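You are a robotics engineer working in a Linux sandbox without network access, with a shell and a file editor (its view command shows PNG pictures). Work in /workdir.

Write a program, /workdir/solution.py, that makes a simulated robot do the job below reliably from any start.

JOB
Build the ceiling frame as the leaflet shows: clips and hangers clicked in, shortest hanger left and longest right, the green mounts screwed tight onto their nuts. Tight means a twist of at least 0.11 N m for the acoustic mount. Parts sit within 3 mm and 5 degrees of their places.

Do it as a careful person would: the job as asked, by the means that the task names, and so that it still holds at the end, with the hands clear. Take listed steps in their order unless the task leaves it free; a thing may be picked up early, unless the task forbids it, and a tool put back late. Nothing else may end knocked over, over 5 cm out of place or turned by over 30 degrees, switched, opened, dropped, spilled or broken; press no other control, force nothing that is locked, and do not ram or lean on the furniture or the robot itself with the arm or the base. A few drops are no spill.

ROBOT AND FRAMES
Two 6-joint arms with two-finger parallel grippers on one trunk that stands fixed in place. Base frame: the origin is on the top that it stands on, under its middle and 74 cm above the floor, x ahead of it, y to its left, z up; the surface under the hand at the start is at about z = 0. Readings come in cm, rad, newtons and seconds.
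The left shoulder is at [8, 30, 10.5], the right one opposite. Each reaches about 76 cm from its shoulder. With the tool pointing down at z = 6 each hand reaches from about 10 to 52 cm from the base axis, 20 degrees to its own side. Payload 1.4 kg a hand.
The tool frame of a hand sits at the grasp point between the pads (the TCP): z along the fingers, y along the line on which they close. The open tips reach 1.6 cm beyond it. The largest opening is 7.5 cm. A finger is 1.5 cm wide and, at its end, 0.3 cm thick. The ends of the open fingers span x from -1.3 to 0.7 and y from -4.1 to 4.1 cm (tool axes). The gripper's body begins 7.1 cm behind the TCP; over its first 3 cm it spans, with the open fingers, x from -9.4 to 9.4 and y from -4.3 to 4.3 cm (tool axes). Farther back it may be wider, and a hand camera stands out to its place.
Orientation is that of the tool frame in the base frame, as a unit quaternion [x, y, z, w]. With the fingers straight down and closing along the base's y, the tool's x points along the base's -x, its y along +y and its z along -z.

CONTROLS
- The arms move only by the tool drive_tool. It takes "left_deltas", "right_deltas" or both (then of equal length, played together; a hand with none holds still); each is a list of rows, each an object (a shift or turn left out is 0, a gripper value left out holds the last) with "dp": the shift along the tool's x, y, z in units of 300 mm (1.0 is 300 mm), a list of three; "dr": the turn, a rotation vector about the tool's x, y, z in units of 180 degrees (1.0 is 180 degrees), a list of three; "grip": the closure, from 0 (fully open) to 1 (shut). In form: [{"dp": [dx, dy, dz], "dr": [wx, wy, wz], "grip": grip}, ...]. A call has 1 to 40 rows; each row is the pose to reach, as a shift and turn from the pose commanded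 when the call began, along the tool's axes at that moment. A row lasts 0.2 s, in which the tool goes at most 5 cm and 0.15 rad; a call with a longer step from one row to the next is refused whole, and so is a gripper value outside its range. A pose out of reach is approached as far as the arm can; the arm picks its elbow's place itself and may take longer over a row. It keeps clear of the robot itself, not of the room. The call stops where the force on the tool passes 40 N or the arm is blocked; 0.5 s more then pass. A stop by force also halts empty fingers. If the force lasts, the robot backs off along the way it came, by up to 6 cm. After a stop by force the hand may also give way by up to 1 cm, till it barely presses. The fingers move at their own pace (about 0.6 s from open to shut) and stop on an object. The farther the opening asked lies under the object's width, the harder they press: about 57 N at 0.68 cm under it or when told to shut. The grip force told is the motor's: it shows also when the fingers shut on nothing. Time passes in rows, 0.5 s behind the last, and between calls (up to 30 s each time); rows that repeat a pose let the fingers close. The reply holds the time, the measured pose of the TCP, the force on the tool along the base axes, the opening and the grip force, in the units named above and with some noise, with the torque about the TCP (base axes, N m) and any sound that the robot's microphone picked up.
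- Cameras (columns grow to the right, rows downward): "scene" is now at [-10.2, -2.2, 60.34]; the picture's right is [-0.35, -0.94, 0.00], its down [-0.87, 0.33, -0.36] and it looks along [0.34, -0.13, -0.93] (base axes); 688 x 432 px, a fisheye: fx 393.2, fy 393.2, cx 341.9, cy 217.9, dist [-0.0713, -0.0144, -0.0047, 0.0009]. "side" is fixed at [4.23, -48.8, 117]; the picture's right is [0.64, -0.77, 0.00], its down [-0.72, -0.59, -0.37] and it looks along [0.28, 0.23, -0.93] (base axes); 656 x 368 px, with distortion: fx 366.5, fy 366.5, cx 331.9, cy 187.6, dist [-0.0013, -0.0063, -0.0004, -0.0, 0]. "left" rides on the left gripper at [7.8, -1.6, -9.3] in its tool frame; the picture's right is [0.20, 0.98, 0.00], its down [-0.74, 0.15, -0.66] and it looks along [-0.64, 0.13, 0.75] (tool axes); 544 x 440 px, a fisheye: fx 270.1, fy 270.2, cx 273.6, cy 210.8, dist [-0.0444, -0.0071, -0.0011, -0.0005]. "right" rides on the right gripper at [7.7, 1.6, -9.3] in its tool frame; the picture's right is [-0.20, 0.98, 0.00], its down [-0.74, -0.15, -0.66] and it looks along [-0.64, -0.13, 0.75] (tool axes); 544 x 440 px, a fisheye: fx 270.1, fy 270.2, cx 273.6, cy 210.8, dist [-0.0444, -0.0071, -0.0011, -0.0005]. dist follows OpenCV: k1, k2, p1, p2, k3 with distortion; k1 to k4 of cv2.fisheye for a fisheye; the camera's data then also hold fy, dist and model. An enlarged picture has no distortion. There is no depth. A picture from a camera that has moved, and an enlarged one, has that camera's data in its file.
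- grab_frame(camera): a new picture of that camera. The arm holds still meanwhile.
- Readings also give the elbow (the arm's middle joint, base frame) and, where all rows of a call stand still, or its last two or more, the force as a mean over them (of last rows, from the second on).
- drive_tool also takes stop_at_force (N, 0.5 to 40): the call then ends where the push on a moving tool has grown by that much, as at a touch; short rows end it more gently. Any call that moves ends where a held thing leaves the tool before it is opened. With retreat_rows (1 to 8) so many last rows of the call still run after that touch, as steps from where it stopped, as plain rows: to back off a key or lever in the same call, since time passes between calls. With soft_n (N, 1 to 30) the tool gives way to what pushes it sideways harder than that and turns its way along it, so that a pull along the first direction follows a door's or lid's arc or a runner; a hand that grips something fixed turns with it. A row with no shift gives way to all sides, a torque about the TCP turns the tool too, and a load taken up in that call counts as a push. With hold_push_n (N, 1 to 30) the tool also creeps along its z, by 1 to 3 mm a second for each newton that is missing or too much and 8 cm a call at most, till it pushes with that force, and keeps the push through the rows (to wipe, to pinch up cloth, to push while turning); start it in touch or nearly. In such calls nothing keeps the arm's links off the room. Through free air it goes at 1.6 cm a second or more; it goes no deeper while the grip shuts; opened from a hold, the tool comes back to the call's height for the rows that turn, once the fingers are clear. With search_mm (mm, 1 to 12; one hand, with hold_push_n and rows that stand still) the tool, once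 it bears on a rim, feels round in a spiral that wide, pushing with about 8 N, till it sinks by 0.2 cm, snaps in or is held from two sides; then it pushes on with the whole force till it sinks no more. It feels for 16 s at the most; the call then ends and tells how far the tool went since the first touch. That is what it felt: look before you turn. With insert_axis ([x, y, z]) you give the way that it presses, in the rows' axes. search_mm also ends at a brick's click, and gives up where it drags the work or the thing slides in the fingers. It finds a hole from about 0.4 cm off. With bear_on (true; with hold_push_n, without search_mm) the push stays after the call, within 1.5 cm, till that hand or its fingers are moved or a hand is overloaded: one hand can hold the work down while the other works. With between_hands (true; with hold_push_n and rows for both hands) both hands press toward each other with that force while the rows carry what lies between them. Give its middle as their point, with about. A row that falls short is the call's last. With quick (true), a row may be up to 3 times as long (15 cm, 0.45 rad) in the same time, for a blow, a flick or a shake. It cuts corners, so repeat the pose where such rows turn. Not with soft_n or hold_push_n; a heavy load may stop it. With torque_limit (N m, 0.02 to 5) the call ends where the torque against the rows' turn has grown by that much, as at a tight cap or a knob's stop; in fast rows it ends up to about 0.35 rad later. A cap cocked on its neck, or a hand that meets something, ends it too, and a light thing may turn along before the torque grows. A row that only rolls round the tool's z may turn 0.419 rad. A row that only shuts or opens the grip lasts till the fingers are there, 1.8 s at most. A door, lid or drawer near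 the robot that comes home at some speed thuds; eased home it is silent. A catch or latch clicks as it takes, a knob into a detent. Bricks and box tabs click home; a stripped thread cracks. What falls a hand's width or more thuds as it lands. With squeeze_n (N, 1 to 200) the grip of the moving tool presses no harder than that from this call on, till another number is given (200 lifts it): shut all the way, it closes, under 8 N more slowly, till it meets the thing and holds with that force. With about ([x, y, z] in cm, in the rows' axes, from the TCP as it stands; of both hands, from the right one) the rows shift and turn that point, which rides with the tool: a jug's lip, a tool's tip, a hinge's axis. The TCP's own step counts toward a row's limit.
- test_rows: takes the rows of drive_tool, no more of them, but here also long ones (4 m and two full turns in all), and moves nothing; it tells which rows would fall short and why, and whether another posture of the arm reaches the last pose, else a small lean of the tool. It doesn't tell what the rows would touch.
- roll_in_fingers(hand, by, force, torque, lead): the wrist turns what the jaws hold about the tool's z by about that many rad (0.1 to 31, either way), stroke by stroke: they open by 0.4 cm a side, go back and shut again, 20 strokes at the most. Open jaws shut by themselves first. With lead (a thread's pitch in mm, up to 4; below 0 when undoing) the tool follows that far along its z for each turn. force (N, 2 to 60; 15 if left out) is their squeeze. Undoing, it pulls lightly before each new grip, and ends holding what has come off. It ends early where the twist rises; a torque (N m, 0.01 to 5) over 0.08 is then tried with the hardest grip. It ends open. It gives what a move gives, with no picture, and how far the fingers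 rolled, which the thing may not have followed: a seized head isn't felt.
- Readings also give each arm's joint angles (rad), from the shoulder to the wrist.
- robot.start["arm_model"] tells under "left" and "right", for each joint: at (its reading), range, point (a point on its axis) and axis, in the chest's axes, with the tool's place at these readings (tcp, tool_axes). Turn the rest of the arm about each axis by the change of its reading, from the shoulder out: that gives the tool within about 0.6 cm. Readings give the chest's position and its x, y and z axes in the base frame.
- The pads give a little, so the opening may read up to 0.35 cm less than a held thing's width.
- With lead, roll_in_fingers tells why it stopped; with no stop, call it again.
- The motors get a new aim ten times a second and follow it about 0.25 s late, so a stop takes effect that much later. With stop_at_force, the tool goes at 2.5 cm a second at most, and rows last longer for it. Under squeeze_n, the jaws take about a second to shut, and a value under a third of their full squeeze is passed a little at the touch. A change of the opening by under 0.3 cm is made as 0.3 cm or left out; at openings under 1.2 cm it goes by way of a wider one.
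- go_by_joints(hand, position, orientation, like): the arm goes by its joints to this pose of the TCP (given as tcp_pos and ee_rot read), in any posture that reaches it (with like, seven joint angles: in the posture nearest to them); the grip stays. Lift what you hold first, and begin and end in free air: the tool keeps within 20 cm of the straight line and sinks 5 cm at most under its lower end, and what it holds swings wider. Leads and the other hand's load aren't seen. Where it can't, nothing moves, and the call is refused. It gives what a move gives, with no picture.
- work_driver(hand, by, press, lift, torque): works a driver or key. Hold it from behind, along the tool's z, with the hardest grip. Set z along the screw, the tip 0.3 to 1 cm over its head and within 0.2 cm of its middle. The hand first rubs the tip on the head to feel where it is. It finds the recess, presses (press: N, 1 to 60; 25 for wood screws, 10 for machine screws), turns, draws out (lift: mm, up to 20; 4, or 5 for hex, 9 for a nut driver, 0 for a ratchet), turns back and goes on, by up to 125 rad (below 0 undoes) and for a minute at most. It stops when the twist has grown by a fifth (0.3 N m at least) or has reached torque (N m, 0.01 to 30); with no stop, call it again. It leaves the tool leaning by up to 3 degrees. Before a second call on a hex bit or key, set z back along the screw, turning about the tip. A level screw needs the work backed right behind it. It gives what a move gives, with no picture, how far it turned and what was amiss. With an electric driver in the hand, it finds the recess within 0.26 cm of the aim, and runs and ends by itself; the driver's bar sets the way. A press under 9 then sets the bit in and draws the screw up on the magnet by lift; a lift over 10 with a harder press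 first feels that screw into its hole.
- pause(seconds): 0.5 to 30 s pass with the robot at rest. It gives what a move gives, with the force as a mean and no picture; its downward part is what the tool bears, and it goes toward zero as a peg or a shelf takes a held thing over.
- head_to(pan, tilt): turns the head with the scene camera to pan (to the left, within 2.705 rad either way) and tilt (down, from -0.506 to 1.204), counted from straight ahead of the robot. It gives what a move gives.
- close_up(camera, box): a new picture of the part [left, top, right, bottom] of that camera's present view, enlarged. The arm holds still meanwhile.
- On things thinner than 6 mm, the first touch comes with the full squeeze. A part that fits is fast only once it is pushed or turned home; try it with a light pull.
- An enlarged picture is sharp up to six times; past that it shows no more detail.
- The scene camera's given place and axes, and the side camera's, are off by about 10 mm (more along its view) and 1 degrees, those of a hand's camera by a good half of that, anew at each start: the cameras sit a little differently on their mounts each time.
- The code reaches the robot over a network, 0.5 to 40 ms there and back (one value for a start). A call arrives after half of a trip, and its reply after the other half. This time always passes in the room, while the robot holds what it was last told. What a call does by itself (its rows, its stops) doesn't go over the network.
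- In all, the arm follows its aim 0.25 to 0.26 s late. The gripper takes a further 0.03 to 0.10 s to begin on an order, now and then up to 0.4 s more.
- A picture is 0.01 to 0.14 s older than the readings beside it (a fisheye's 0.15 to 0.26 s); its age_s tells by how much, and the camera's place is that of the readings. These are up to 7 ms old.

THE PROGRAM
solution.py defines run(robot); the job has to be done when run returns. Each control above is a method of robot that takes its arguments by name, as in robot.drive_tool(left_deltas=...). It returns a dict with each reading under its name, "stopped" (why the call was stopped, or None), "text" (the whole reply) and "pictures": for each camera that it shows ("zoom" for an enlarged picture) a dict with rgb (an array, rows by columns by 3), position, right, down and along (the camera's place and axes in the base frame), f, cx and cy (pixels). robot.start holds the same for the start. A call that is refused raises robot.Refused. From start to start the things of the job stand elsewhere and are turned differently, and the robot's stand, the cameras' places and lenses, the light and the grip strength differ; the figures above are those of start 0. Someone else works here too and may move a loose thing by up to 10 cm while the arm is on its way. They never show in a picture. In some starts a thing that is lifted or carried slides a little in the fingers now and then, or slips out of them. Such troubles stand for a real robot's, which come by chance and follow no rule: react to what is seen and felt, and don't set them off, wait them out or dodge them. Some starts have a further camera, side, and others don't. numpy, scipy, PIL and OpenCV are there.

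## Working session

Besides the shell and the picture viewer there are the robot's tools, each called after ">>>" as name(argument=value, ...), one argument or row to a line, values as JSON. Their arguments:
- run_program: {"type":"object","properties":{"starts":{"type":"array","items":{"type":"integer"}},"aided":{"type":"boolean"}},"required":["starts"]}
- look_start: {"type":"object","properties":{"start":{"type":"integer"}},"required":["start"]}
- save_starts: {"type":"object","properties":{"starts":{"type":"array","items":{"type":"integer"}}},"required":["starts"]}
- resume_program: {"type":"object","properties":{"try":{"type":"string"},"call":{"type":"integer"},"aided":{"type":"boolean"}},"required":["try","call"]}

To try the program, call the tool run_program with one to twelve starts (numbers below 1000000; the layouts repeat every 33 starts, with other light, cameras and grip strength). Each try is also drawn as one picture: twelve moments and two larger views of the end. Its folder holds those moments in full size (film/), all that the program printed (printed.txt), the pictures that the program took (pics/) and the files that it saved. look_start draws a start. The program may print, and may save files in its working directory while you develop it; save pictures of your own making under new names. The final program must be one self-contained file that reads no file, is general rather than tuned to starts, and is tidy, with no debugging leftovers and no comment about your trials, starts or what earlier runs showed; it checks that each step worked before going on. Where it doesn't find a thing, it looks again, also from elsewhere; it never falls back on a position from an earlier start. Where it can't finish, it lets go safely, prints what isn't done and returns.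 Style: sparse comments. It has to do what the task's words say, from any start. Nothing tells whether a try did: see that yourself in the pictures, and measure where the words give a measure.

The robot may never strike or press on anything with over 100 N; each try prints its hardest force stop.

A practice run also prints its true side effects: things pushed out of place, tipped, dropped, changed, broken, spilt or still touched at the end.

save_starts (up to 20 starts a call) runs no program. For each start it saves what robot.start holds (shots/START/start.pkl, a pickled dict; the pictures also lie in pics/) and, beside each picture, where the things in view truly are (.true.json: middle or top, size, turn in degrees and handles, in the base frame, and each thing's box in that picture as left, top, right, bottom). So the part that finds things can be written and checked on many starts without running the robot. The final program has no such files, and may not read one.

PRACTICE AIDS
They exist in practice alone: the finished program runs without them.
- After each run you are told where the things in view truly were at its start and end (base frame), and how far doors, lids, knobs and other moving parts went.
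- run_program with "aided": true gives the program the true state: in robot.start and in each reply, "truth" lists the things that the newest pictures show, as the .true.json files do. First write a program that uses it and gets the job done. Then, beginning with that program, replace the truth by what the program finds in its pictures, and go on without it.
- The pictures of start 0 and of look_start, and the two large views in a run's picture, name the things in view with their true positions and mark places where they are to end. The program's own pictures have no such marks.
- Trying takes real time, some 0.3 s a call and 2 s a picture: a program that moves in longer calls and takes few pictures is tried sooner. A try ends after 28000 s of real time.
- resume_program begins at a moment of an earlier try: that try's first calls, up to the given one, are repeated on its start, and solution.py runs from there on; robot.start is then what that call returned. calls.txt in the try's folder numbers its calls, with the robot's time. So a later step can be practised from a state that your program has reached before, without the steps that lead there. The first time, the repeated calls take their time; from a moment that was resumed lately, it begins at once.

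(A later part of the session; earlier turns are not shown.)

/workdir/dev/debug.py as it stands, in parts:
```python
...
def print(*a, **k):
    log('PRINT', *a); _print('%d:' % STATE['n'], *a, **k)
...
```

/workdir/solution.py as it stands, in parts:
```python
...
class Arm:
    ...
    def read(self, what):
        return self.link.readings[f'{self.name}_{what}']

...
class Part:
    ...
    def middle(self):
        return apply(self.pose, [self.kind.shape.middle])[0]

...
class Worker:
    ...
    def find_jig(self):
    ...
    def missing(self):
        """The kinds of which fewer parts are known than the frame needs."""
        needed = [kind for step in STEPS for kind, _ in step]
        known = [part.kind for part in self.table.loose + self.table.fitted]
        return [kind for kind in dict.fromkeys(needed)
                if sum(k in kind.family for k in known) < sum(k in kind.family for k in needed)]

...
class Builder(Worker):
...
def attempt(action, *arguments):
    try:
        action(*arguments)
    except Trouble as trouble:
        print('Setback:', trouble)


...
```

```bash
cd /workdir && cat src/50_table.py src/60_planning.py
```

```text
# ---------------------------------------------------------------- what is where

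FIXED = spread(0.02, 0.05)


class Part:
    """A part; its rest is one of its kind's, or None where it does not lie flat on the table."""

    def __init__(self, kind, rest, pose):
        self.kind, self.rest, self.pose = kind, rest, pose
        self.in_hand = self.grasp = self.width = self.place = None
        self.vague = True
        self.lost = self.fast = False
        self.turned = 0
        self.tried = []

    def held(self):
        return self.in_hand is not None

    def fallen(self):
        return not any(self.rest is rest for rest in self.kind.rests)

    def doubt(self, far, degrees):
        if self.rest is None:
            return spread(far, degrees)
        along = 2.5 if self.vague and self.kind in CHANNELS else far
        return moved(spread((along, far, 0.06), (0.6, 0.8, degrees)), inv(self.rest))

    def lay(self, pose):
        self.pose = pose
        if self.rest is not None:
            T = pose @ self.kind.alike @ inv(self.rest)
            T = T[np.argmax(T[:, 2, 2] - 0.02 * (np.arange(len(T)) > 0))]
            self.pose = flat(*T[:2, 3], heading(T)) @ self.rest

    def middle(self):
        return apply(self.pose, [self.kind.shape.middle])[0]

    def corners(self, pose=None):
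        grid = np.linspace(self.kind.shape.low, self.kind.shape.high, 5)
        return apply(self.pose if pose is None else pose, list(itertools.product(*grid.T)))


class Obstacles:
    def __init__(self, boxes):
        """boxes: (pose, low corner, high corner, growth) each."""
        self.back = inv(np.array([T @ shift(*(np.add(low, high) / 2)) for T, low, high, _ in boxes]))
        self.half = np.array([np.subtract(high, low) / 2 + grow for _, low, high, grow in boxes])

    def distance(self, points):
        """From each point to the nearest box, up to 12 cm."""
        least = np.full(points.shape[:-1], 12.0)
        cloud = points.reshape(-1, 3)
        centre, size = (cloud.min(0) + cloud.max(0)) / 2, np.linalg.norm(np.ptp(cloud, axis=0)) / 2
        for back, half in zip(self.back, self.half):
            if np.linalg.norm(np.maximum(np.abs(apply(back, [centre])) - half, 0)) < size + 12:
                beyond = np.maximum(np.abs(apply(back, points)) - half, 0)
                least = np.minimum(least, np.sqrt((beyond ** 2).sum(-1)))
        return least


class Table:
    def __init__(self):
        self.jig = self.leaflet = None
        self.loose, self.fitted = [], []
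        self.frame = JIG

    def fit_in(self, part, place):
        self.loose.remove(part)
        self.fitted.append(part)
        part.place, part.pose, part.fast = place, self.jig @ place, part.kind is not MOUNT
        self.reshape()

    def take_out(self, part):
        self.fitted.remove(part)
        self.loose.append(part)
        part.tried.append(part.place)
        part.place, part.rest, part.turned = None, None, 0
        self.reshape()

    def reshape(self):
        self.frame = Shape(JIG.solids + [S for part in self.fitted for S in part.kind.shape.placed(part.place)])

    def undone(self):
        """The kinds and places, in the leaflet's order, of the parts that are not fast yet."""
        return [(kind, place) for step in STEPS for kind, place in step
                if not any(part.place is place and part.fast for part in self.fitted)]

    def places_for(self, part):
        """The free places of a part. A mount takes the thread of one rod only and tries them longest first."""
        places = [place for kind, place in self.undone() if kind is part.kind]
        if part.kind is MOUNT:
            return [min(places, key=lambda place: (sum(place is other for other in part.tried), -place[2, 3]))]
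        return places

    def bodies(self, but=None):
        """What may hide a loose part."""
        return [(self.frame, self.jig)] + [(p.kind.shape, p.pose) for p in self.loose
                                           if p is not but and not p.held()]

    def obstacles(self, but=(), arm=None):
        boxes = [(self.jig, S.min((0, 1)), S.max((0, 1)), 0) for S in JIG.solids if np.ptp(S[..., 2]) > 1]
        boxes += [(self.leaflet, LEAFLET.low, LEAFLET.high, 0.5), (self.leaflet, (0, -17, 0), (16, 17, 30), 0),
                  (shift(-3), (-7, -6, 0), (7, 6, 70), 1)]
        for s in SIDES:
            boxes += [(shift(6, 30 * s), (-4, -4, 0), (4, 4, 15), 0.5),
                      (shift(6, 30 * s), (-4, -10, 0), (4, 10, 0.6), 0.5)]
        for part in self.loose + self.fitted:
            if part not in but and not part.held():
                grow = 0 if part in self.fitted else 0.5 if part.vague else 0.2
                boxes += [(part.pose, low, high, grow) for low, high in part.kind.boxes]
        if arm:
            boxes += [(shift(*p), (0, 0, 0), (0, 0, 0), r) for p, r in zip(*arm.balls(arm.q(), 7.5)) if r > 1]
        return Obstacles(boxes)

    def on_top(self, points, margin=0.0):
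        """Whether points lie over the table, and off the jig and the leaflet."""
        x, y, _ = np.moveaxis(apply(inv(self.jig), points), -1, 0)
        return ((np.asarray(points)[..., 0] > margin - 5) & (x < 36 - margin) & (np.abs(y) < 62.5 - margin)
                & ((np.abs(y) > np.where(x > 17.5, 21, 17)) | (x < -13.5) | (np.abs(x - 15.5) < 2)))


def recognise(look, part, bodies, far, leniency=0.0):
    """Fits the part and those like it, and makes it the one whose telltale edges show best."""
    guesses = [(part.kind, part.rest, part.pose)]
    for kind in part.kind.family:
        if kind is not part.kind:
            rest, pose = None, part.pose
            if part.rest is not None:
                rest = kind.all_rests[[r is part.rest for r in part.kind.all_rests].index(True)]
                pose = part.pose @ inv(part.rest) @ rest
                pose[:2, 3] = part.pose[:2, 3]
            guesses += [(kind, rest, pose @ shift(x)) for x in ((3.5, -3.5) if kind in CHANNELS else (0,))]
    fits = [look.find(kind.shape, pose, part.doubt(far, 7 * far), bodies, 2) for kind, _, pose in guesses]
    least = part.kind.least - leniency
    best = np.argmax([fit.proof + 3 * (fit is fits[0]) - 999 * (fit.score < least) for fit in fits])
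    fit = fits[best]
    if fit.score > least and fit.count > 80 and fit.proof > 2:
        part.kind, part.rest, _ = guesses[best]
        part.lay(fit.world)
        return fit


def best_first(found):
    return [part for score, part in sorted(found, key=lambda pair: -pair[0]) if score > 0.28]


def spot_parts(look, table, kinds, bodies, every_way, around=None):
    """Likely parts on the table in a picture."""
    size = look.view.rgb.shape[0]
    seen = look.view.on_plane(look.camera, np.array(list(itertools.product((0, size), (0, size)))), 0)
    if around is not None:
        seen = around[:2] + np.array([[-28], [28]])
    low = np.maximum(seen.min(0), (-8, table.jig[1, 3] - 66))
    high = np.minimum(seen.max(0), table.jig[:2, 3] + (40, 66))
    if (high - low).min() < 20:
        return []
    scan = Scan(look.view, look.camera, (low[0], high[0], low[1], high[1]))
    found = []
    for kind in kinds:
        for rest in kind.all_rests if every_way else kind.rests[:1]:
            shape = Shape(kind.shape.placed(rest))
            upright = rest[2, 2] ** 2 > 0.9
            yaws = np.arange(0, 2 * np.pi / (len(kind.alike) if upright else 1), 0.4 / shape.radius)
            spots = [spot for _, spot in scan.best(shape, yaws, 30) if table.on_top(spot[:3, 3])]
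            for spot in spots[:8 if kind is CLIP else 5]:
                part = Part(kind, rest, spot @ rest)
                if look.shows(kind.shape, part.pose, bodies) > 0.7:
                    fit = look.find(kind.shape, part.pose, part.doubt(0.3, 30 / shape.radius), bodies, kind in CHANNELS)
                    part.lay(fit.world)
                    found.append((fit.score, part))
    return best_first(found)


def spot_on_frame(look, table, kinds):
    """Likely parts that lie any way up on the jig, found among the edges that the frame does not account for."""
    look.view.disregard(table.frame, inv(look.camera) @ table.jig)
    x, y = table.jig[:2, 3]
    scan = Scan(look.view, look.camera, (x - 20, x + 20, y - 23, y + 23))
    found = []
    for kind in kinds:
        seeds = []
        for tilt in kind.tumbles():
            pose = shift(z=2.2) @ kind.rest(tilt)
            yaws = np.arange(0, 2 * np.pi, 0.5 / kind.shape.radius)
            seeds += [(score, spot @ pose) for score, spot in scan.best(Shape(kind.shape.placed(pose)), yaws, 3)]
        poses = [pose for _, pose in sorted(seeds, key=lambda seed: -seed[0])[:30]]
        poses += [table.jig @ place @ shift(z=0.5) for other, place in table.undone() if other is kind]
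        for pose in poses:
            fit = look.find(kind.shape, pose, moved(spread((0.4, 0.4, 1.0), 8), inv(pose) @ shift(*pose[:3, 3])),
                            table.bodies(), 1)
            found.append((fit.score * min(fit.count / 60, 1), Part(kind, None, fit.world)))
    return best_first(found)


def overlap(a, b):
    def within(a, b):
        points = apply(inv(b.pose) @ a.pose, a.kind.balls[:, :3])[:, None]
        return (np.maximum(b.kind.boxes[:, 0] - points, points - b.kind.boxes[:, 1]).max(-1) < 0.3).any()

    return within(a, b) or within(b, a)
# ---------------------------------------------------------------- planning

BACK = shift(z=-4)


def clearance(arm, q, obstacles, opening, held=None):
    """The least distance between the arm, with what it holds, and anything else."""
    middles, radii = arm.balls(q, opening, held)
    shoulder, elbow = (T[..., None, :3, 3] for T in arm.frames(q)[1:3])
    offset, upper = middles[..., 6:, :] - shoulder, elbow - shoulder
    along = np.clip((offset * upper).sum(-1, keepdims=True) / 26.4 ** 2, 0, 1)
    own = (np.linalg.norm(offset - along * upper, axis=-1) - radii[6:] - 3.5).min(-1)
    return np.minimum(own, (np.minimum(middles[..., 2], obstacles.distance(middles)) - radii).min(-1))


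def route(arm, goal, obstacles, opening, random):
    """Joint angles to pass through on a clear way to goal."""
    start = arm.q()
    ends = np.array([start, goal])
    room = clearance(arm, ends, obstacles, opening, arm.held)
    ends_at = arm.frames(ends)[-1][:, :3, 3]

    def clear(path):
        q = between(path, 0.03)
        away = np.linalg.norm(arm.frames(q)[-1][:, None, :3, 3] - ends_at, axis=-1)
        wanted = np.minimum((room + away / 5 - 0.2).min(1), 2.0)
        return all((clearance(arm, q[k::4], obstacles, opening, arm.held) >= wanted[k::4]).all()
                   for k in range(min(4, len(q))))

    for wildness in (0.0, 0.04, 0.08, 0.15, 0.3, 0.5, 0.8):
        paths = []
        for _ in range(60 if wildness else 1):
            vias = start + np.outer((random.uniform(0, 0.35), random.uniform(0.65, 1)), goal - start)
            vias += wildness * (random.normal(size=6) * 0.5 + random.normal(size=(2, 6)) * 0.5
                                + [0, -1.0, 0, -0.6, 0, 0]) * [0.5, 1, 1, 1, 0.5, 1]
            paths.append([start, *np.clip(vias, LOW + 0.03, HIGH - 0.03), goal])
        for path in sorted(paths, key=lambda path: np.abs(np.diff(path, axis=0)).sum()):
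            if clear(path):
                return path
    raise Trouble('no clear way for the arm')


def effort(arm, tools):
    """How awkward each tool pose is for the arm; infinite where it is out of reach or too near the table."""
    cost = np.full(tools.shape[:-2], np.inf)
    where = np.array(tools[..., 2, 2] < -0.3)
    v = arm.calibration.values
    q = joints(arm.base @ twist(v[:6]), tools[where]) - v[6:12]
    spare = np.minimum(room_in_joints(q), q[:, 2] - 0.17) - (0.015 if arm.held else 0.035)
    where[where.copy()] = spare > 0
    tools, q, spare = tools[where], q[spare > 0], spare[spare > 0]
    balls = hand_balls(5, arm.side)[[0, 1, 2, 3, -11, -10, -1, -9, -7, -6, -4]]
    middles = apply(tools, balls[:, :3])
    off_base = np.linalg.norm(middles[..., :2] - arm.base[:2, 3], axis=-1) - balls[:, 3] + 1.5 * (np.arange(11) < 7)
    cost[where] = (1.5 * (1 + tools[:, 2, 2]) + 0.02 / (spare + 0.02) + 2 * np.maximum(0.75 - q[:, 2], 0)
                   + 0.2 * np.maximum(10 - off_base.min(-1), 0) ** 2
                   + np.where((middles[..., 2] - balls[:, 3]).min(-1) > 0.1, 0, np.inf))
    return cost


def opening_for(arm, tools, width, obstacles):
    """The widest of a few openings with which the hand has room in these poses, or None."""
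    for opening in np.minimum(width + np.array([2.2, 1.6, 1.1]), 7.5):
        if clearance(arm, arm.solve(np.array(tools)), obstacles, opening).min() > 0.1:
            return opening


class Hop:
    """One carry of a part: by which arm, in which grasp, to which pose, and that in a rest or at a place."""

    def __init__(self, cost, part, arm, grasp, pose, rest, place=None):
        self.cost, self.part, self.arm, self.grasp = cost, part, arm, grasp
        self.pose, self.rest, self.place = pose, rest, place


def free_spots(table, part, obstacles, random, room):
    """Poses and rests on the table in which the part has room, many of them near where it is."""
    kind, spots = part.kind, []
    rests = kind.all_rests if part.fallen() else kind.rests
    for rest in rests:
        poses = turn('z', random.integers(24, size=4000) * 15 * DEG)
        poses[:, :2, 3] = random.uniform((8, -70), (56, 70), (4000, 2))
        poses[::4, :2, 3] = random.normal(part.middle()[:2], 9, (1000, 2))
        poses = poses @ rest @ random.choice(kind.alike, 4000)
        feet = apply(poses, kind.balls[:, :3]) * [1, 1, 0]
        free = table.on_top(feet, 8).all(1) & (obstacles.distance(feet).min(1) > room)
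        spots += [(pose, rest, None) for pose in poses[free][:(150 if kind is MOUNT else 300 if part.fallen() else 700)]]
    return spots


def plan(table, arms, part, random, regrasps, price):
    """The first hop of the best way to bring a part to a place of its kind, by way of the table if need be."""
    kind, obstacles, places = part.kind, table.obstacles(but=[part]), table.places_for(part)
    stops = [(part.pose, part.rest, None)]
    stops += free_spots(table, part, obstacles, random, 4 - price / 3) if regrasps else []
    spots = len(stops)
    stops += [(table.jig @ place @ alike, None, place) for place in places for alike in kind.alike[:2]]
    grasps = [grasp for grasp in (kind.all_grasps if part.fallen() else kind.grasps) if grasp.price <= price]
    grasps += [part.grasp] * part.held()
    holds = np.array([grasp.pose for grasp in grasps])
    holds[-1] = inv(part.in_hand) if part.held() else holds[-1]
    tools = np.array([stop[0] for stop in stops])[:, None] @ holds
    above = tools @ BACK
    above[1:spots] = shift(z=2) @ tools[1:spots] @ shift(z=-1)
    above[spots:] = shift(z=kind.entry + 1.5) @ tools[spots:]
    cost = np.array([effort(arm, tools) + effort(arm, above) for arm in arms]) + [grasp.price for grasp in grasps]
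    cost[:, spots:] *= [2 if grasp.final else np.inf for grasp in grasps]
    cost[:, np.outer([stop[1] is not part.rest for stop in stops], [grasp.rough for grasp in grasps])] = np.inf
    for a, arm in enumerate(arms):
        for tool in arm.failed:
            cost[a] += 2.0 * (np.abs(tools - tool) < [0.15, 0.15, 0.15, 1.5]).all((2, 3))
    checked = set()
    if part.held():
        first = [arm.held is part for arm in arms].index(True), 0, len(grasps) - 1
        cost[:, 0], cost[first] = np.inf, 0
        checked.add(first)

    def passes(a, p, g):
        if (a, p, g) not in checked:
            checked.add((a, p, g))
            way = tools[p, g], tools[p, g] @ shift(z=-1), above[p, g]
            if not opening_for(arms[a], way, grasps[g].width - 0.3 * (p >= spots), obstacles):
                cost[a, p, g] = np.inf
        return np.isfinite(cost[a, p, g])

    for _ in range(600):
        ahead = [np.r_[np.full(spots, np.inf), np.zeros(len(stops) - spots)]]
        for _ in range(1 + regrasps):
            holding = (cost + ahead[-1][:, None])[:, 1:].min(1)
            ahead.append(np.minimum(ahead[0], 2.5 + (cost + holding[:, None]).min((0, 2))))
        total, p, hops = ahead[-1][0], 0, []
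        if not np.isfinite(total):
            return None
        for remaining in ahead[-2::-1]:
            if p < spots:
                then = cost + remaining[:, None]
                then[:, 0] = np.inf
                a, g = np.unravel_index((cost[:, p] + then.min(1)).argmin(), holding.shape)
                hops.append((a, g, p, then[a, :, g].argmin()))
                p = hops[-1][3]
        if all([passes(a, p, g) and passes(a, to, g) for a, g, p, to in hops]):
            a, g, _, to = hops[0]
            return Hop(total, part, arms[a], grasps[g], *stops[to])
    return None


def next_hop(table, arms, parts, random):
    """The best hop for any of the parts; simple ways are tried first."""
    hops = []
    for regrasps, price, fair in ((0, 0.8, 6.5), (2, 0.8, 12), (4, 4, 0)):
        hops += [hop for part in parts if (hop := plan(table, arms, part, random, regrasps, price))]
        if any(hop.cost < fair for hop in hops):
            break
    return min(hops, key=lambda hop: hop.cost, default=None)


def spot_aside(table, arm, random):
    """The handiest free pose and rest for the held part, or else those that it came from."""
    part, obstacles = arm.held, table.obstacles()
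    spots = [(pose, rest) for pose, rest, _ in free_spots(table, part, obstacles, random, 3)
             if rest is part.rest or not part.grasp.rough]
    tools = np.reshape([pose for pose, _ in spots], (-1, 4, 4)) @ inv(part.in_hand)
    above = shift(z=2) @ tools @ shift(z=-1)
    cost = effort(arm, tools) + effort(arm, above)
    for i in np.argsort(cost)[:40]:
        if np.isfinite(cost[i]) and opening_for(arm, [tools[i], above[i]], part.width, obstacles):
            return spots[i]
    return part.pose, part.rest


def turning_range(arm, seat, obstacles):
    """The longest row of tool poses, clockwise, in which the arm can hold the mount that sits at seat."""
    best = []
    for lean in range(0, 49, 6):
        grasps = pinches((0, 0, 2.75), 3.8, range(180, -360, -6), [lean], 0.8)
        tools = shift(*seat[:3, 3]) @ np.array([grasp.pose for grasp in grasps])
        q = arm.solve(np.array([tools, shift(z=1.5) @ tools]))
        free = ((room_in_joints(q) > 0.04) & (q[..., 2] > 0.25)).all(0) & (clearance(arm, q[0], obstacles, 5) > 0.6)
        ends = np.flatnonzero(np.diff(np.r_[0, free, 0])).reshape(-1, 2)
        for first, last in ends:
            if last - first > 1.1 * len(best):
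                best = tools[first:last]
    return best
```

```bash
cd /workdir && cat src/70_job.py
```

```text
# ---------------------------------------------------------------- finding things and getting about

class Worker:
    def __init__(self, robot):
        self.link = Link(robot)
        self.head = Head(self.link)
        self.arms = [Arm(self.link, name) for name in ('left', 'right')]
        self.table = Table()
        self.random = np.random.default_rng(0)
        self.surveyed = False

    def other(self, arm):
        return self.arms[self.arms[0] is arm]

    def withdraw(self, arm):
        """Backs the hand off: upward or, with empty fingers, along them if that is clearer."""
        ways = [(4, 0), (3, 0.5)] + ([] if arm.held else [(3, 1.5), (2, 3), (0.3, 4)])
        tools = np.array([[shift(z=up * t) @ arm.tool() @ shift(z=-back * t) for t in (0.2, 0.5, 1)]
                          for up, back in ways])
        q = arm.solve(tools)
        room = clearance(arm, q, self.table.obstacles(), arm.read('grip_width'), arm.held).sum(1)
        arm.go(tools[(room + 50 * np.minimum(room_in_joints(q).min(1), 0)).argmax(), -1], step=1.0)

    def travel(self, arm, goal, opening=None):
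        obstacles = self.table.obstacles(arm=self.other(arm))
        widest = max(arm.read('grip_width'), opening or 0)
        if clearance(arm, arm.q(), obstacles, widest, arm.held) < 0.4:
            self.withdraw(arm)
        for _ in range(3):
            reply = arm.follow(route(arm, goal, obstacles, widest, self.random), opening=opening)
            if reply['stopped']:
                raise Trouble(f'the {arm.name} arm was stopped: {reply["stopped"]}')
            if gap(arm.read_tool(), chain(arm.base, goal)[-1])[0] < 2.0:
                return
        raise Trouble(f'the {arm.name} arm falls short')

    def tucked(self, arm):
        """Folded up over the table, in line with the head's sight where parts may lie beyond."""
        outward = self.table.jig is not None and arm.side * self.table.jig[1, 3] > -12
        return np.array([(1.0 if outward else 0.3) * arm.side, -0.3, 1.8, 1.3, 0, 0])

    def park(self, arm):
        if np.abs(arm.q() - self.tucked(arm)).max() > 0.1:
            self.travel(arm, self.tucked(arm))

    def arm_bodies(self):
        return [(arm.silhouette(), np.eye(4)) for arm in self.arms]

    def find_jig(self):
        table = self.table
        for arm in self.arms:
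            arm.follow([arm.q(), self.tucked(arm)])
        for y in (0, 25, -25, 45, -45):
            look = self.head.look_at(36, y, 200)
            scan = Scan(look.view, look.camera, (10, 65, y - 55, y + 55))
            for _, spot in scan.best(JIG, np.arange(-30, 31, 2) * DEG, 2):
                fit = look.find(JIG, spot, spread((1.5, 1.5, 0.02), (0.05, 0.05, 2)), self.arm_bodies(), 3)
                if fit.score > 0.45 and fit.count > 400:
                    table.jig = flat(*fit.world[:2, 3], heading(fit.world))
                    look.learn(fit, table.jig, FIXED)
                    look = self.head.look_at(table.jig[0, 3] + 25, table.jig[1, 3], 200)
                    self.learn_from_jig(look, self.arm_bodies())
                    behind = table.jig @ shift(17.2) @ turn('y', 32 * DEG)
                    table.leaflet = look.find(LEAFLET, behind, spread((0.5, 2, 0.5), 1.5), self.arm_bodies(), 4).world
                    return
        raise Trouble('the jig is not to be seen')

    def learn_from_jig(self, look, bodies=(), searches=1):
        fit = look.find(self.table.frame, self.table.jig, FIXED, bodies, searches)
        good = fit.score > 0.36 and fit.count > 150 and fit.surprise < 8
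        if good:
            look.learn(fit, self.table.jig, FIXED)
        return fit if good else None

    def viewpoints(self, arm, aim, near, far):
        """Joint angles from which the hand camera sees aim past the fingers, the steepest view first."""
        yaw, out, aside, roll = self.random.uniform((-15, -50, -30, -115), (15, 15, 30, 115), (1500, 4)).T * DEG
        bearing = np.arctan2(*(aim - arm.base[:3, 3])[1::-1])
        tools = turn('z', bearing + yaw) @ turn('y', out) @ turn('x', aside) @ turn('z', roll) @ DOWN
        cameras = tools @ arm.mount @ turn('x', 10 * DEG)
        tools[:, :3, 3] = aim - cameras[:, :3, 2] * self.random.uniform(near, far, (1500, 1)) - cameras[:, :3, 3]
        q = arm.solve(tools)
        good = (room_in_joints(q) > 0.12) & (q[:, 2] > 0.4) & (tools[:, 2, 3] > 8) & (cameras[:, 2, 2] < -0.5)
        q = q[good][np.argsort(cameras[good, 2, 2])]
        return q[clearance(arm, q, self.table.obstacles(arm=self.other(arm)), 7.5) > 4] if len(q) else q

    def view(self, aim, near=20, far=30, arm=None):
        """Takes a hand to where its camera looks at aim; returns the arm, or None if neither gets there."""
        for arm in [arm] if arm else sorted(self.arms, key=lambda arm: -arm.side * aim[1]):
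            self.park(self.other(arm))
            q = self.viewpoints(arm, aim, near, far)[:20]
            if len(q):
                self.calibrate(arm)
                way = np.abs(q - arm.q()).sum(1)
                self.travel(arm, q[(way + 9 * (way < 0.7)).argmin()], 7.5)
                return arm

    def calibrate(self, arm):
        """Finds the hand camera's place from the fingers, and the arm's errors from views of the jig."""
        if arm.ready:
            return
        near = np.clip(apply(inv(self.table.jig), [arm.base[:3, 3]]), (0, -7, 2), (0, 7, 2))
        q = self.viewpoints(arm, apply(self.table.jig, near)[0], 24, 40)
        apart = np.abs(q - np.median(q, 0)).sum(1)
        apart, views, eyes = apart.max() - apart + 9, 0, []
        for _ in range(10):
            goal = q[apart.argmax()]
            apart = np.minimum(apart, np.abs(q - goal).sum(1))
            self.travel(arm, goal, 6.0)
            if eyes is not None:
                eyes = None if arm.find_fingers(eyes) else eyes
            look = arm.look(apply(self.table.jig, JIG.starts))
            views += self.learn_from_jig(look, searches=4 if views < 3 else 2) is not None
            if views >= 5 and eyes is None:
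                arm.ready = True
                return
        raise Trouble(f'the {arm.name} hand camera does not find its bearings')

    def missing(self):
        """The kinds of which fewer parts are known than the frame needs."""
        needed = [kind for step in STEPS for kind, _ in step]
        known = [part.kind for part in self.table.loose + self.table.fitted]
        return [kind for kind in dict.fromkeys(needed)
                if sum(k in kind.family for k in known) < sum(k in kind.family for k in needed)]

    def search(self, candidates, closer, arms=()):
        """Adds the missing parts among the candidates that a closer picture bears out."""
        table = self.table
        for first in candidates[:24]:
            if first.kind in self.missing() and not any(overlap(first, known) for known in table.loose):
                rivals = [part for part in candidates if part.kind in first.kind.family
                          and np.linalg.norm(part.middle() - first.middle()) < 2.5][:4]
                look = closer(first.middle() + (first.corners() - first.middle()) * 1.3)
                fits = [(fit.score, part) for part in rivals
                        if (fit := recognise(look, part, [*arms, *table.bodies()], 0.3, 0.04))]
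                for part in best_first(fits)[:1]:
                    if not any(overlap(part, known) for known in table.loose):
                        table.loose.append(part)

    def confirm(self):
        """Looks with the hand cameras at the parts that are vaguely known, and forgets what is not there."""
        table = self.table
        while vague := [part for part in table.loose if part.vague]:
            first = max(vague, key=lambda part: part.middle()[1])
            far = 24 if first.kind in CHANNELS else 18
            for _ in range(2):
                arm = self.view(first.middle(), far, far + 10)
                for part in vague if arm else ():
                    if part.vague and (part is first or arm.has_in_view(part)):
                        part.vague = not recognise(arm.look(part.corners(), 50), part, table.bodies(but=part), 0.6)
                if not first.vague:
                    break
            else:
                table.loose.remove(first)

    def search_by_hand(self, spots):
        table = self.table
        for spot in spots:
            aim = np.r_[spot[:2], 1.0]
            if self.missing() and (arm := self.view(aim, 24, 34)):
                look = arm.look([aim], 200)
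                self.search(spot_parts(look, table, self.missing(), [(table.frame, table.jig)], True, aim),
                            lambda points: arm.look(points, 50))
                self.confirm()

    def search_frame(self, spots):
        table = self.table
        for spot in spots:
            aim = apply(table.jig, [(*spot, 3)])[0]
            if self.missing() and (arm := self.view(aim, 24, 32)):
                look = arm.look(aim + circle(12, 0), 130)
                self.learn_from_jig(look, searches=2)
                self.search(spot_on_frame(look, table, self.missing()), lambda points: arm.look(points, 50))
                self.confirm()

    def search_by_head(self, tiles, every_way):
        table = self.table
        for arm in self.arms if self.missing() else ():
            self.park(arm)
        for tile in tiles:
            if self.missing():
                look, arms = self.head.look_at(*tile), self.arm_bodies()
                if len(self.head.calibration.poses) < 6:
                    self.learn_from_jig(look, arms)
                self.search(spot_parts(look, table, self.missing(), arms + [(table.frame, table.jig)], every_way),
                            self.head.zoom, arms)
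        self.confirm()

    def survey(self, near=None):
        """Looks over the table and the jig, from the place near outward, till no part is missing."""
        x, y = self.table.jig[:2, 3]
        tiles = [(x - 8, y)] + [(u, y + v) for v in (22, 48, -22, -48) for u in (18, 50)]
        spots = [(u, y + v * s) for s in SIDES for v in (52, 28) for u in (10, 30, 50)]
        spots += [(x - 24, y + 10), (x - 24, y - 10)]
        on_jig = [(u, v) for v in (9, -9) for u in (-5, 6)]
        if near is not None:
            local = apply(inv(self.table.jig), [near])[0, :2]
            if (np.abs(local) < (15, 19)).all():
                self.search_frame([local.clip(-10, 10)])
            self.search_by_hand([near])
            tiles = [near[:2]] + sorted(tiles, key=lambda tile: np.linalg.norm(tile - near[:2]))
            spots.sort(key=lambda spot: np.linalg.norm(spot - near[:2]))
            on_jig.sort(key=lambda spot: np.linalg.norm(spot - local))
            if (np.abs(local) < (25, 30)).all():
                self.search_frame(on_jig[:2])
        self.search_by_head(tiles, self.surveyed)
        self.search_by_hand(spots)
        self.search_frame(on_jig if self.surveyed else ())
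        self.surveyed = True
```

```bash
cd /workdir && cat src/80_skills.py; cat dev/debug.py; cat dev/build.py
```

```text
# ---------------------------------------------------------------- handling

GRIPPED = spread((0.25, 0.06, 0.25), (1.5, 3, 1.5))
PATIENCE = 36
TIGHT = 0.5  # N m as read; well over what is asked plus the wrist's own friction

# Ways in for a part's lower end: outward, up, tilt in degrees
CLIP_WAY = [(0.35, 3.6, 6), (0.35, 3.5, 12), (0.35, 3.0, 12), (0.35, 2.6, 12), (0.35, 2.35, 12), (0, 2.35, 12),
            (-0.3, 2.35, 12), (-0.6, 2.35, 12), (-0.6, 2.35, 12), (-0.6, 2.25, 8), (-0.6, 2.1, 4),
            (-0.6, 1.9, 0), (-0.5, 1.5, 0), (-0.2, 1.1, 0), (0, 0.7, 0), (0, 0.4, 0)]
CHANNEL_WAY = [(-0.3, 1.7, 2), (-0.5, 1.6, 4), (-0.5, 1.6, 4), (-0.5, 1.2, 4), (-0.5, 0.8, 4), (-0.5, 0.45, 4),
               (-0.5, 0.45, 4), (-0.1, 0.45, 4), (0.3, 0.45, 4), (0.75, 0.45, 4), (0.75, 0.45, 4), (0.75, 0.45, 2.6),
               (0.75, 0.4, 1.3), (0.75, 0.3, 0), (0.75, 0.3, 0), (0.35, 0.3, 0), (0, 0.3, 0)]


class Builder(Worker):
    patience = PATIENCE

    def sight(self, arm, part):
        """Finds a loose part with the hand camera; returns its pose as the arm has to aim at it."""
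        look, bodies = arm.look(part.corners(), 70), self.table.bodies(but=part)
        near, wide = (look.find(part.kind.shape, part.pose, part.doubt(far, 7 * far), bodies, searches)
                      for far, searches in ((0.4, 1), (1.1, 3)))
        fit = wide if wide.score > near.score + 0.03 else near
        if fit.score < part.kind.least - 0.04 or fit.count < 60 or fit.proof < -4:
            raise Lost(part)
        part.lay(fit.world)
        part.vague = False
        return look.seen(fit)

    def look_at_held(self, arm, points=()):
        """Measures how the part sits in the fingers, in a picture that also takes in points."""
        part = arm.held
        look = arm.look(np.vstack([part.corners(arm.tool() @ part.in_hand), *points]), 70)
        fits = []
        for widening in (1, 12):
            fits.append(look.view.locate(part.kind.shape, inv(arm.eye()) @ part.in_hand,
                                         moved(GRIPPED * widening, inv(part.in_hand)), look.riders, 2 + widening // 4))
            if fits[0].score > 0.48:
                break
        fit = fits[-1] if fits[-1].score > fits[0].score + 0.04 else fits[0]
        if fit.score < 0.33:
            part.grasp = Grasp(part.grasp.pose, part.grasp.width, False, 2)
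            raise Trouble(f'the {part.kind.name} is not seen in the fingers')
        part.in_hand = arm.eye() @ fit.pose
        look.riders.append((part.kind.shape, fit.pose, 0.1))
        return look

    def pick(self, arm, part, grasp):
        kind, tool = part.kind, part.pose @ grasp.pose
        opening = opening_for(arm, [tool, tool @ shift(z=-1), tool @ BACK], grasp.width, self.table.obstacles([part]))
        self.travel(arm, arm.solve(tool @ BACK), opening)
        for back in (2, 0):
            seen = self.sight(arm, part)
            if np.greater(gap(tool, part.pose @ grasp.pose), (1.0, 8)).any():
                return
            there = arm.reach(seen @ grasp.pose @ shift(z=-back), step=0.7, within=0.15 + back / 10)
        if not there:
            raise Trouble(f'the fingers do not get to the {kind.name}')
        tool = arm.tool()
        width = arm.grip(0, squeeze_n=200)
        if width < 0.3 or abs(width - grasp.width + 0.1) > (1.5 if grasp.rough else 0.35):
            arm.grip(opening)
            raise Lost(part)
        part.in_hand, part.grasp, part.width, arm.held = inv(tool) @ seen, grasp, width, part
        part.in_hand[1, 3] -= apply(part.in_hand, [grasp.pose[:3, 3]])[0, 1]
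        self.withdraw(arm)
        if not grasp.rough:
            self.look_at_held(arm)

    def let_go(self, arm, more):
        part = arm.release()
        arm.grip(min(arm.read('grip_width') + more, 7.5))
        part.vague = True
        self.withdraw(arm)

    def put_down(self, arm, pose, rest):
        part = arm.held
        self.travel(arm, arm.solve(shift(z=2) @ pose @ inv(part.in_hand) @ shift(z=-1)))
        if not part.grasp.rough:
            self.look_at_held(arm)
        goal = pose @ inv(part.in_hand)
        arm.reach(shift(z=1.2) @ goal, within=0.5)
        arm.go(shift(z=0.6) @ goal, step=0.4)
        met = arm.feel_down(2.2)
        log('DOWN', met, (arm.tool() - goal)[:3, 3])
        part.rest = rest
        self.let_go(arm, 2.2)
        part.lay(part.pose)

    def find_frame(self, look):
        fit = look.find(self.table.frame, self.table.jig, FIXED, (), 2)
        if fit.score < 0.3 and fit.count > 60:
            raise Trouble('the jig is not seen from the hand')
        look.learn(fit, self.table.jig, FIXED)
        return fit.pose

    def aim(self, arm, place):
        """The tool pose, as the arm has to aim, that has the held part at its place in the jig."""
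        part, table = arm.held, self.table
        look = self.look_at_held(arm, [part.corners(table.jig @ place)])
        frame = self.find_frame(look)
        if part.kind is MOUNT:
            hanger = min(table.fitted, key=lambda other: gap(other.place, place)[0] + 99 * (other.kind not in HANGERS))
            fit = look.view.locate(hanger.kind.shape, frame @ hanger.place, spread((0.15, 0.08, 0.04), 0.5), look.riders)
            frame = fit.pose @ inv(hanger.place) if fit.score > 0.4 else frame
        goal = look.camera @ frame @ place @ inv(part.in_hand)
        if not np.isfinite(effort(arm, goal)):
            raise Trouble(f'the {part.kind.name} cannot be fitted as it is held')
        return goal

    def line_up(self, arm, place):
        """Brings the held part to just over its place; returns the tool pose that has it home."""
        part, entry = arm.held, arm.held.kind.entry
        self.travel(arm, arm.solve(shift(z=entry + 1.5) @ self.table.jig @ place @ inv(part.in_hand)))
        goal = self.aim(arm, place)
        for _ in range(4):
            arm.reach(shift(z=entry + 0.5) @ goal, step=0.7, within=0.07)
            goal = self.aim(arm, place)
            off = (arm.tool() @ part.in_hand - goal @ part.in_hand)[:3, 3]
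            log('LINEUP', off, untwist(arm.tool() @ inv(goal))[3:] / DEG)
            if np.hypot(*off[:2]) < 0.15 and gap(arm.tool(), goal)[1] < 1.5:
                break
        return goal

    def hook_in(self, arm, goal, end, way):
        """Tilts the held part, lays its lower end against what it fits to, and rights it there."""
        held = arm.held.in_hand
        ways = [np.array([goal @ held @ shift(s * (end + out), 0, up) @ turn('y', s * tilt * DEG)
                          @ shift(-s * end) @ inv(held) for out, up, tilt in way]) for s in SIDES]
        arm.trace(max(ways, key=lambda tools: min(room_in_joints(arm.solve(tools)).min(), 0.1)
                      + 0.01 * self.random.random()))

    def press_home(self, arm, snaps):
        """Pushes harder and harder till one more snap is heard."""
        q, force = arm.q(), 0
        while self.link.snaps == snaps and force < 42:
            force += 6
            if arm.push(q, force - 6, force)['stopped']:
                break
        else:
            arm.push(q, force, 0)
        log('PRESS', force, self.link.snaps > snaps)
        if self.link.snaps == snaps:
            raise Trouble(f'the {arm.held.kind.name} does not click in')

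    def inspect(self, arm, part, place):
        """Checks that a part lies at its place; where it does not, notes how it lies."""
        table, home = self.table, self.table.jig @ place
        look = arm.look(part.corners(home), 90)
        riders = list(look.riders)
        look.riders.append((part.kind.shape, inv(look.camera) @ home, 0.1))
        frame = self.find_frame(look)
        fit = look.view.locate(part.kind.shape, frame @ place, spread(0.3, 2), riders + [(table.frame, frame, 0)], 3)
        log('INSPECT', part.kind.name, '%.2f' % fit.score, fit.count, deg(untwist(inv(frame @ place) @ fit.pose)))
        if fit.score < 0.33:
            raise Lost(part)
        part.pose = table.jig @ inv(frame) @ fit.pose
        ends = [(s * part.kind.shape.high[0], 0, 1) for s in SIDES]
        if np.abs(apply(inv(home) @ part.pose, ends) - ends)[:, 1:].max() > 0.55:
            raise Trouble(f'the {part.kind.name} does not lie in its place')

    def seat(self, arm, turned):
        """Lowers the held part into its place and clicks it in if it clicks."""
        kind, snaps = arm.held.kind, self.link.snaps
        goal = self.line_up(arm, turned)
        if kind is CLIP:
            self.hook_in(arm, goal, 2.45, CLIP_WAY)
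        elif kind in CHANNELS:
            self.hook_in(arm, goal, kind.shape.high[0], CHANNEL_WAY)
        else:
            arm.go(shift(z=1.1 if kind is MOUNT else 0.6) @ goal, step=0.3)
        arm.feel_down(2.0)
        log('SEATED', (arm.tool() - goal)[:3, 3])
        if kind is MOUNT and (arm.tool() - goal)[2, 3] > 0.7:
            arm.feel_round(goal)
            log('SEARCHED', (arm.tool() - goal)[:3, 3])
        if (arm.tool() - goal)[2, 3] > (0.7 if kind is MOUNT else 0.45) and self.link.snaps == snaps:
            raise Trouble(f'the {kind.name} does not go in')
        if kind is CLIP or kind in HANGERS:
            self.press_home(arm, snaps)

    def fit(self, arm, pose, place):
        """Puts the held part into a place, which it is to fill in this pose."""
        part, turned = arm.held, inv(self.table.jig) @ pose
        try:
            self.seat(arm, turned)
        except Trouble as trouble:
            if part.kind is MOUNT and isinstance(trouble, Blocked):
                part.tried += [other for _, other in STEPS[-1] if other[2, 3] <= place[2, 3]]
            if arm.held:
                self.withdraw(arm)
            raise
        part.rest = None
        self.let_go(arm, 1.0)
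        if part.kind in CHANNELS:
            self.inspect(arm, part, turned)
        self.table.fit_in(part, place)

    def find_on_rod(self, arm, part):
        """The axis of a mount as the arm has to aim at it, and the mount's height over its nut."""
        look = arm.look(part.corners(), 110)
        seat = self.find_frame(look) @ part.place
        fit = look.view.locate(MOUNT.shape, seat @ shift(z=0.2), spread(0.15, (0.3, 0.3, 0.01)), look.riders)
        if fit.score < 0.3:
            raise Trouble('the mount is not seen on its rod')
        log('MOUNT', arm.name, '%.2f' % fit.score, (inv(seat) @ fit.pose)[:3, 3], 'eye', inv(seat)[:3, 3])
        return shift(*look.seen(fit)[:3, 3]), (inv(seat) @ fit.pose)[2, 3]

    def tighten(self, arm, axis):
        """Turns on in small steps; tells whether the twist got high enough."""
        for _ in range(20):
            arm.trace([axis @ turn('z', -1.5 * DEG) @ inv(axis) @ arm.tool()] * 4)
            if arm.read('wrist_torque')[2] > TIGHT:
                return True
        return False

    def screw_down(self, part):
        """Turns a mount down its rod, stroke by stroke, till it is tight or is found not to be on the thread."""
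        table = self.table
        tools, arm = max(((turning_range(arm, part.pose, table.obstacles([part])), arm) for arm in self.arms),
                         key=lambda pair: len(pair[0]))
        if len(tools) < 6:
            raise Trouble('there is no room to turn the mount')
        self.prepare(arm)
        self.travel(arm, arm.solve(shift(z=1.5) @ tools[0] @ shift(z=-1.5)), 5.6)
        axis, height = self.find_on_rod(arm, part)
        shorter = any(place[2, 3] < part.place[2, 3] for _, place in table.undone())
        if height < 0.24 and shorter and not part.turned and not any(place is part.place for place in part.tried):
            return table.take_out(part)
        tools = shift(*(axis - part.pose)[:3, 3] - (0, 0, 0.15)) @ tools
        arm.reach(tools[0], step=0.7, within=0.2)
        stiff, stiff_strokes = False, 0
        while not part.fast and part.turned < 7 * 360 and stiff_strokes < 8:
            if abs(arm.grip(0, squeeze_n=40 if stiff else 16) - 3.7) > 0.3:
                break
            if stiff:
                part.fast, stiff = self.tighten(arm, axis), False
                stiff_strokes += 1
            else:
                stiff = bool(arm.trace([*tools[1:], tools[-1]], torque_limit=0.15)['stopped'])
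            at = gap(tools, arm.tool())[1].argmin()
            part.turned += 6 * at + 1
            arm.grip(4.9)
            if not part.fast:
                arm.trace([*tools[at::-1], tools[0]])
        log('TURNED', part.turned, part.fast)
        arm.grip(5.6, squeeze_n=200)
        self.withdraw(arm)
        if not part.fast:
            if part.turned >= 7 * 360:
                table.take_out(part)
            raise Trouble('the mount does not get tight')

    def prepare(self, arm):
        """Clears the way for an arm and calibrates it; tells whether plans made for it before still hold."""
        ready = arm.ready
        self.park(self.other(arm))
        self.calibrate(arm)
        return ready

    def refind(self, part):
        part.lost, part.vague = False, True
        if part.rest is None:
            self.confirm()
        else:
            self.table.loose.remove(part)
        if part not in self.table.loose:
            self.survey(part.middle())

    def advance(self):
        """Does the next thing that the frame needs."""
        table = self.table
        for part in table.loose:
            if part.lost:
                return self.refind(part)
        for part in table.fitted:
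            if not part.fast:
                return self.screw_down(part)
        kind = table.undone()[0][0]
        holder = next((arm for arm in self.arms if arm.held), None)
        parts = [holder.held] if holder else [part for part in table.loose if part.kind is kind]
        if not parts:
            for part in table.loose:
                part.vague |= part.kind in kind.family
            self.patience -= PATIENCE // 3
            return self.survey()
        hop = next_hop(table, self.arms, [part for part in parts if part.rest is None] or parts, self.random)
        log('HOP', describe(hop))
        if hop is None and holder:
            return self.put_down(holder, *spot_aside(table, holder, self.random))
        if hop is None:
            parts[0].vague = True
            self.confirm()
            raise Trouble(f'no way is found to bring the {kind.name} to its place')
        try:
            if hop.place is not None and holder:
                self.fit(holder, hop.pose, hop.place)
            elif holder:
                self.put_down(holder, hop.pose, hop.rest)
            elif self.prepare(hop.arm):
                self.pick(hop.arm, hop.part, hop.grasp)
        except Trouble:
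            hop.arm.failed.append((hop.pose if holder else hop.part.pose) @ hop.grasp.pose)
            raise

    def finish(self):
        """Sets down what is still held and takes the hands clear."""
        for arm in self.arms:
            if arm.held:
                attempt(self.put_down, arm, *spot_aside(self.table, arm, self.random))
            attempt(self.park, arm)

    def build(self):
        self.find_jig()
        attempt(self.survey)
        while (left := len(self.table.undone())) and self.patience > 0:
            attempt(self.advance)
            self.patience = PATIENCE if len(self.table.undone()) < left else self.patience - 1
        self.finish()


def attempt(action, *arguments):
    try:
        action(*arguments)
    except Trouble as trouble:
        print('Setback:', trouble)


def run(robot):
    builder = Builder(robot)
    attempt(builder.build)
    undone = [kind.name for kind, _ in builder.table.undone()]
    print('Not done: ' + ', '.join(undone) if undone else 'The ceiling frame is built.')
# ---- development hooks (never part of the final program)
import pickle, sys, time, traceback
np.set_printoptions(precision=2, suppress=True, linewidth=200)
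LOG = open('log.txt', 'w'); FITS = []; META = {}; STATE = {'n': 0, 'clock': 0, 'truth': None}
_print = print
def log(*a):
    _print('%4d %6.1f' % (STATE['n'], STATE['clock']), *a, file=LOG); LOG.flush()
def deg(x): return np.r_[x[:3], x[3:] / DEG]
def name_of(shape):
    for k in [LONG, SHORT, CLIP, MOUNT] + HANGERS:
        if k.shape is shape: return k.name
    return 'leaflet' if shape is LEAFLET else 'frame' if len(shape.solids) > 30 else 'other%d' % len(shape.solids)
_call = Link.__call__
def call(self, name, **k):
    STATE['n'] += 1
    r = _call(self, name, **k); STATE['clock'] = r.get('clock', STATE['clock'])
    if 'truth' in r: STATE['truth'] = r['truth']
    if name not in ('close_up', 'head_to', 'pause'):
        h = k.get('hand') or ('left' if 'left_deltas' in k else 'right'); opts = {a: b for a, b in k.items() if 'deltas' not in a}
        extra = [l for l in r['text'].split('\n') if l.strip() and not l.startswith(('clock', 'left_', 'right_', 'chest', 'head', 'truth')) and 'joints allow' not in l and not (l.startswith('stops so far') and len(l) < 20)]
        log(' .', name[:5], h[0], len(k.get(h + '_deltas', ())), opts or '', np.array(r[h + '_tcp_pos']), 'F', np.array(r[h + '_wrist_force']), 'M', np.array(r[h + '_wrist_torque']), 'w', r[h + '_grip_width'], r[h + '_finger_force'], ' | '.join(extra)[:400])
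    return r
Link.__call__ = call
_picture = Link.picture
def picture(self, camera, *a, **k):
    v = _picture(self, camera, *a, **k); v.n = STATE['n']; v.cam = camera
    cv2.imwrite('p%d.jpg' % v.n, v.rgb[..., ::-1], [1, 97]); META[v.n] = (v.f, v.centre, v.given); return v
Link.picture = picture
_locate = View.locate
def locate(self, shape, prior, cov, cover=(), searches=2):
    f = _locate(self, shape, prior, cov, cover, searches); who = sys._getframe(2).f_code.co_name
    if who != 'spot_parts':
        log(' fit', self.cam, 'pic', self.n, name_of(shape), 's %.2f n %d p %.0f sur %.1f' % (f.score, f.count, f.proof, f.surprise), deg(untwist(inv(prior) @ f.pose)))
        FITS.append((self.n, name_of(shape), f.score, self.outline(shape, f.pose, cover, 3)[1].astype('f2'), prior, cov, f.pose, f.information, [(c[0].solids if len(c[0].solids) < 30 else len(c[0].solids), c[1], c[2]) for c in cover] if self.cam != 'scene' else None))
    return f
View.locate = locate
def traced(cls, *names):
    for n in names:
        def wrap(fn, n=n):
            def g(self, *a, **k):
                log('>', n, *[getattr(x, 'name', None) or getattr(getattr(x, 'kind', None), 'name', '') for x in a])
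                try: return fn(self, *a, **k)
                except Trouble as e: log('! trouble in', n, e); raise
            return g
        if hasattr(cls, n): setattr(cls, n, wrap(getattr(cls, n)))
traced(Worker, 'find_jig', 'survey', 'confirm', 'search_by_hand', 'search_by_head')
def dump(w=None):
    pickle.dump(FITS, open('fits.pkl', 'wb')); pickle.dump(META, open('meta.pkl', 'wb'))

traced(Builder, 'pick', 'put_down', 'fit', 'screw_down')
def describe(hop):
    if hop is None: return 'none'
    T = hop.pose @ hop.grasp.pose; P = hop.part.pose @ hop.grasp.pose
    return '%s %s %s lean %.0f to %s lean %.0f w %.1f%s %s cost %.1f' % (hop.part.kind.name, hop.arm.name, hop.part.middle().round(1), np.arccos(-P[2, 2].clip(-1, 1)) / DEG, T[:3, 3].round(1), np.arccos(-T[2, 2].clip(-1, 1)) / DEG, hop.grasp.width, ' rough' * hop.grasp.rough, 'PLACE' if hop.place is not None else 'spot', hop.cost)
def print(*a, **k):
    log('PRINT', *a); _print('%d:' % STATE['n'], *a, **k)
_advance = Builder.advance
def advance(self):
    self.link('pause', seconds=0.5); checkpoint(self); _advance(self)
Builder.advance = advance
_survey = Worker.survey
def survey(self, *a):
    _survey(self, *a); log('KNOWN', ' '.join('%s(%.0f,%.0f)' % (p.kind.name[0] + p.kind.name.split()[-1][:2], *p.middle()[:2]) for p in self.table.loose), 'missing', [k.name for k in self.missing()])
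Worker.survey = survey
_run = run
def run(robot):
    t0 = time.time()
    try: _run(robot)
    except Exception: _print('\n'.join(l[:160] for l in traceback.format_exc(limit=-4).split('\n') if '~~' not in l and '^^' not in l))
    finally: dump(); _print('real %.0f s, cpu %.0f s' % (time.time() - t0, time.process_time()))
KINDS = [LONG, SHORT, CLIP, MOUNT] + HANGERS
def shared(w):
    return [w.link, JIG] + KINDS + [r for k in KINDS for r in k.rests] + [p for s in STEPS for _, p in s] + [w.head.calibration.model] + w.arms + [Part, Table, Shape, Hop, Grasp, JIG.telltale] + [r for k in KINDS for r in k.all_rests[len(k.rests):]]
def checkpoint(w, **more):
    S = shared(w)
    class P(pickle.Pickler):
        def persistent_id(self, o): return next((i for i, x in enumerate(S) if x is o), None)
    cal = lambda c: {k: v for k, v in c.__dict__.items() if k != 'model'}
    with open('cp_%d.pkl' % STATE['n'], 'wb') as f:
        P(f).dump(dict(table=w.table, head=cal(w.head.calibration), arms=[({k: v for k, v in a.__dict__.items() if k != 'calibration'}, cal(a.calibration)) for a in w.arms], more=more, lenses={k: {**v, 'rgb': v['rgb'].shape} for k, v in w.link.start['pictures'].items()}))
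def restore(robot, folder, n):
    class R:
        start = pickle.load(open('/workdir/shots/0/start.pkl', 'rb')); Refused = robot.Refused
    w = Builder(R); S = shared(w)
    class U(pickle.Unpickler):
        def persistent_load(self, i): return S[i]
    d = U(open('/workdir/runs/%s/cp_%d.pkl' % (folder, n), 'rb')).load()
    w.table = d['table']; w.head.calibration.__dict__.update(d['head'])
    for a, (own, cal) in zip(w.arms, d['arms']): a.__dict__.update(own); a.calibration.__dict__.update(cal)
    w.link.robot = robot; w.link.start = {'pictures': {k: {**v, 'rgb': np.zeros(v['rgb']) if isinstance(v['rgb'], tuple) else v['rgb']} for k, v in d['lenses'].items()}}; STATE['n'] = n
    w.link.readings = robot.start
    return w, d['more']
def truth_of(name):
    return [(t['centre'], t.get('yaw'), t.get('tilt')) for t in STATE['truth'] or [] if name in t['name']]
import glob,sys
def source(): return '\n\n'.join(open(f).read() for f in sorted(glob.glob('/workdir/src/*.py')))
if __name__=='__main__':
    s=source()
    for f in sys.argv[1:]: s+='\n\n'+open(f).read()
    open('/workdir/solution.py','w').write(s); print(len(s.splitlines()),'lines')
```

```bash
cd /workdir && cat > exp/t10.py <<'EOF'
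def _run(robot):
    w = Builder(robot)
    w.find_jig()
    attempt(w.survey)
    print('missing', [k.name for k in w.missing()], 'clock', STATE['clock'], 'calls', STATE['n'])
    print(' '.join('%s(%.0f,%.0f)' % (p.kind.name[0] + p.kind.name.split()[-1][:2], *p.middle()[:2]) for p in w.table.loose))
EOF
python3 dev/build.py dev/debug.py exp/t10.py && python3 -c "import ast;ast.parse(open('solution.py').read())"
```

```text
1997 lines
```

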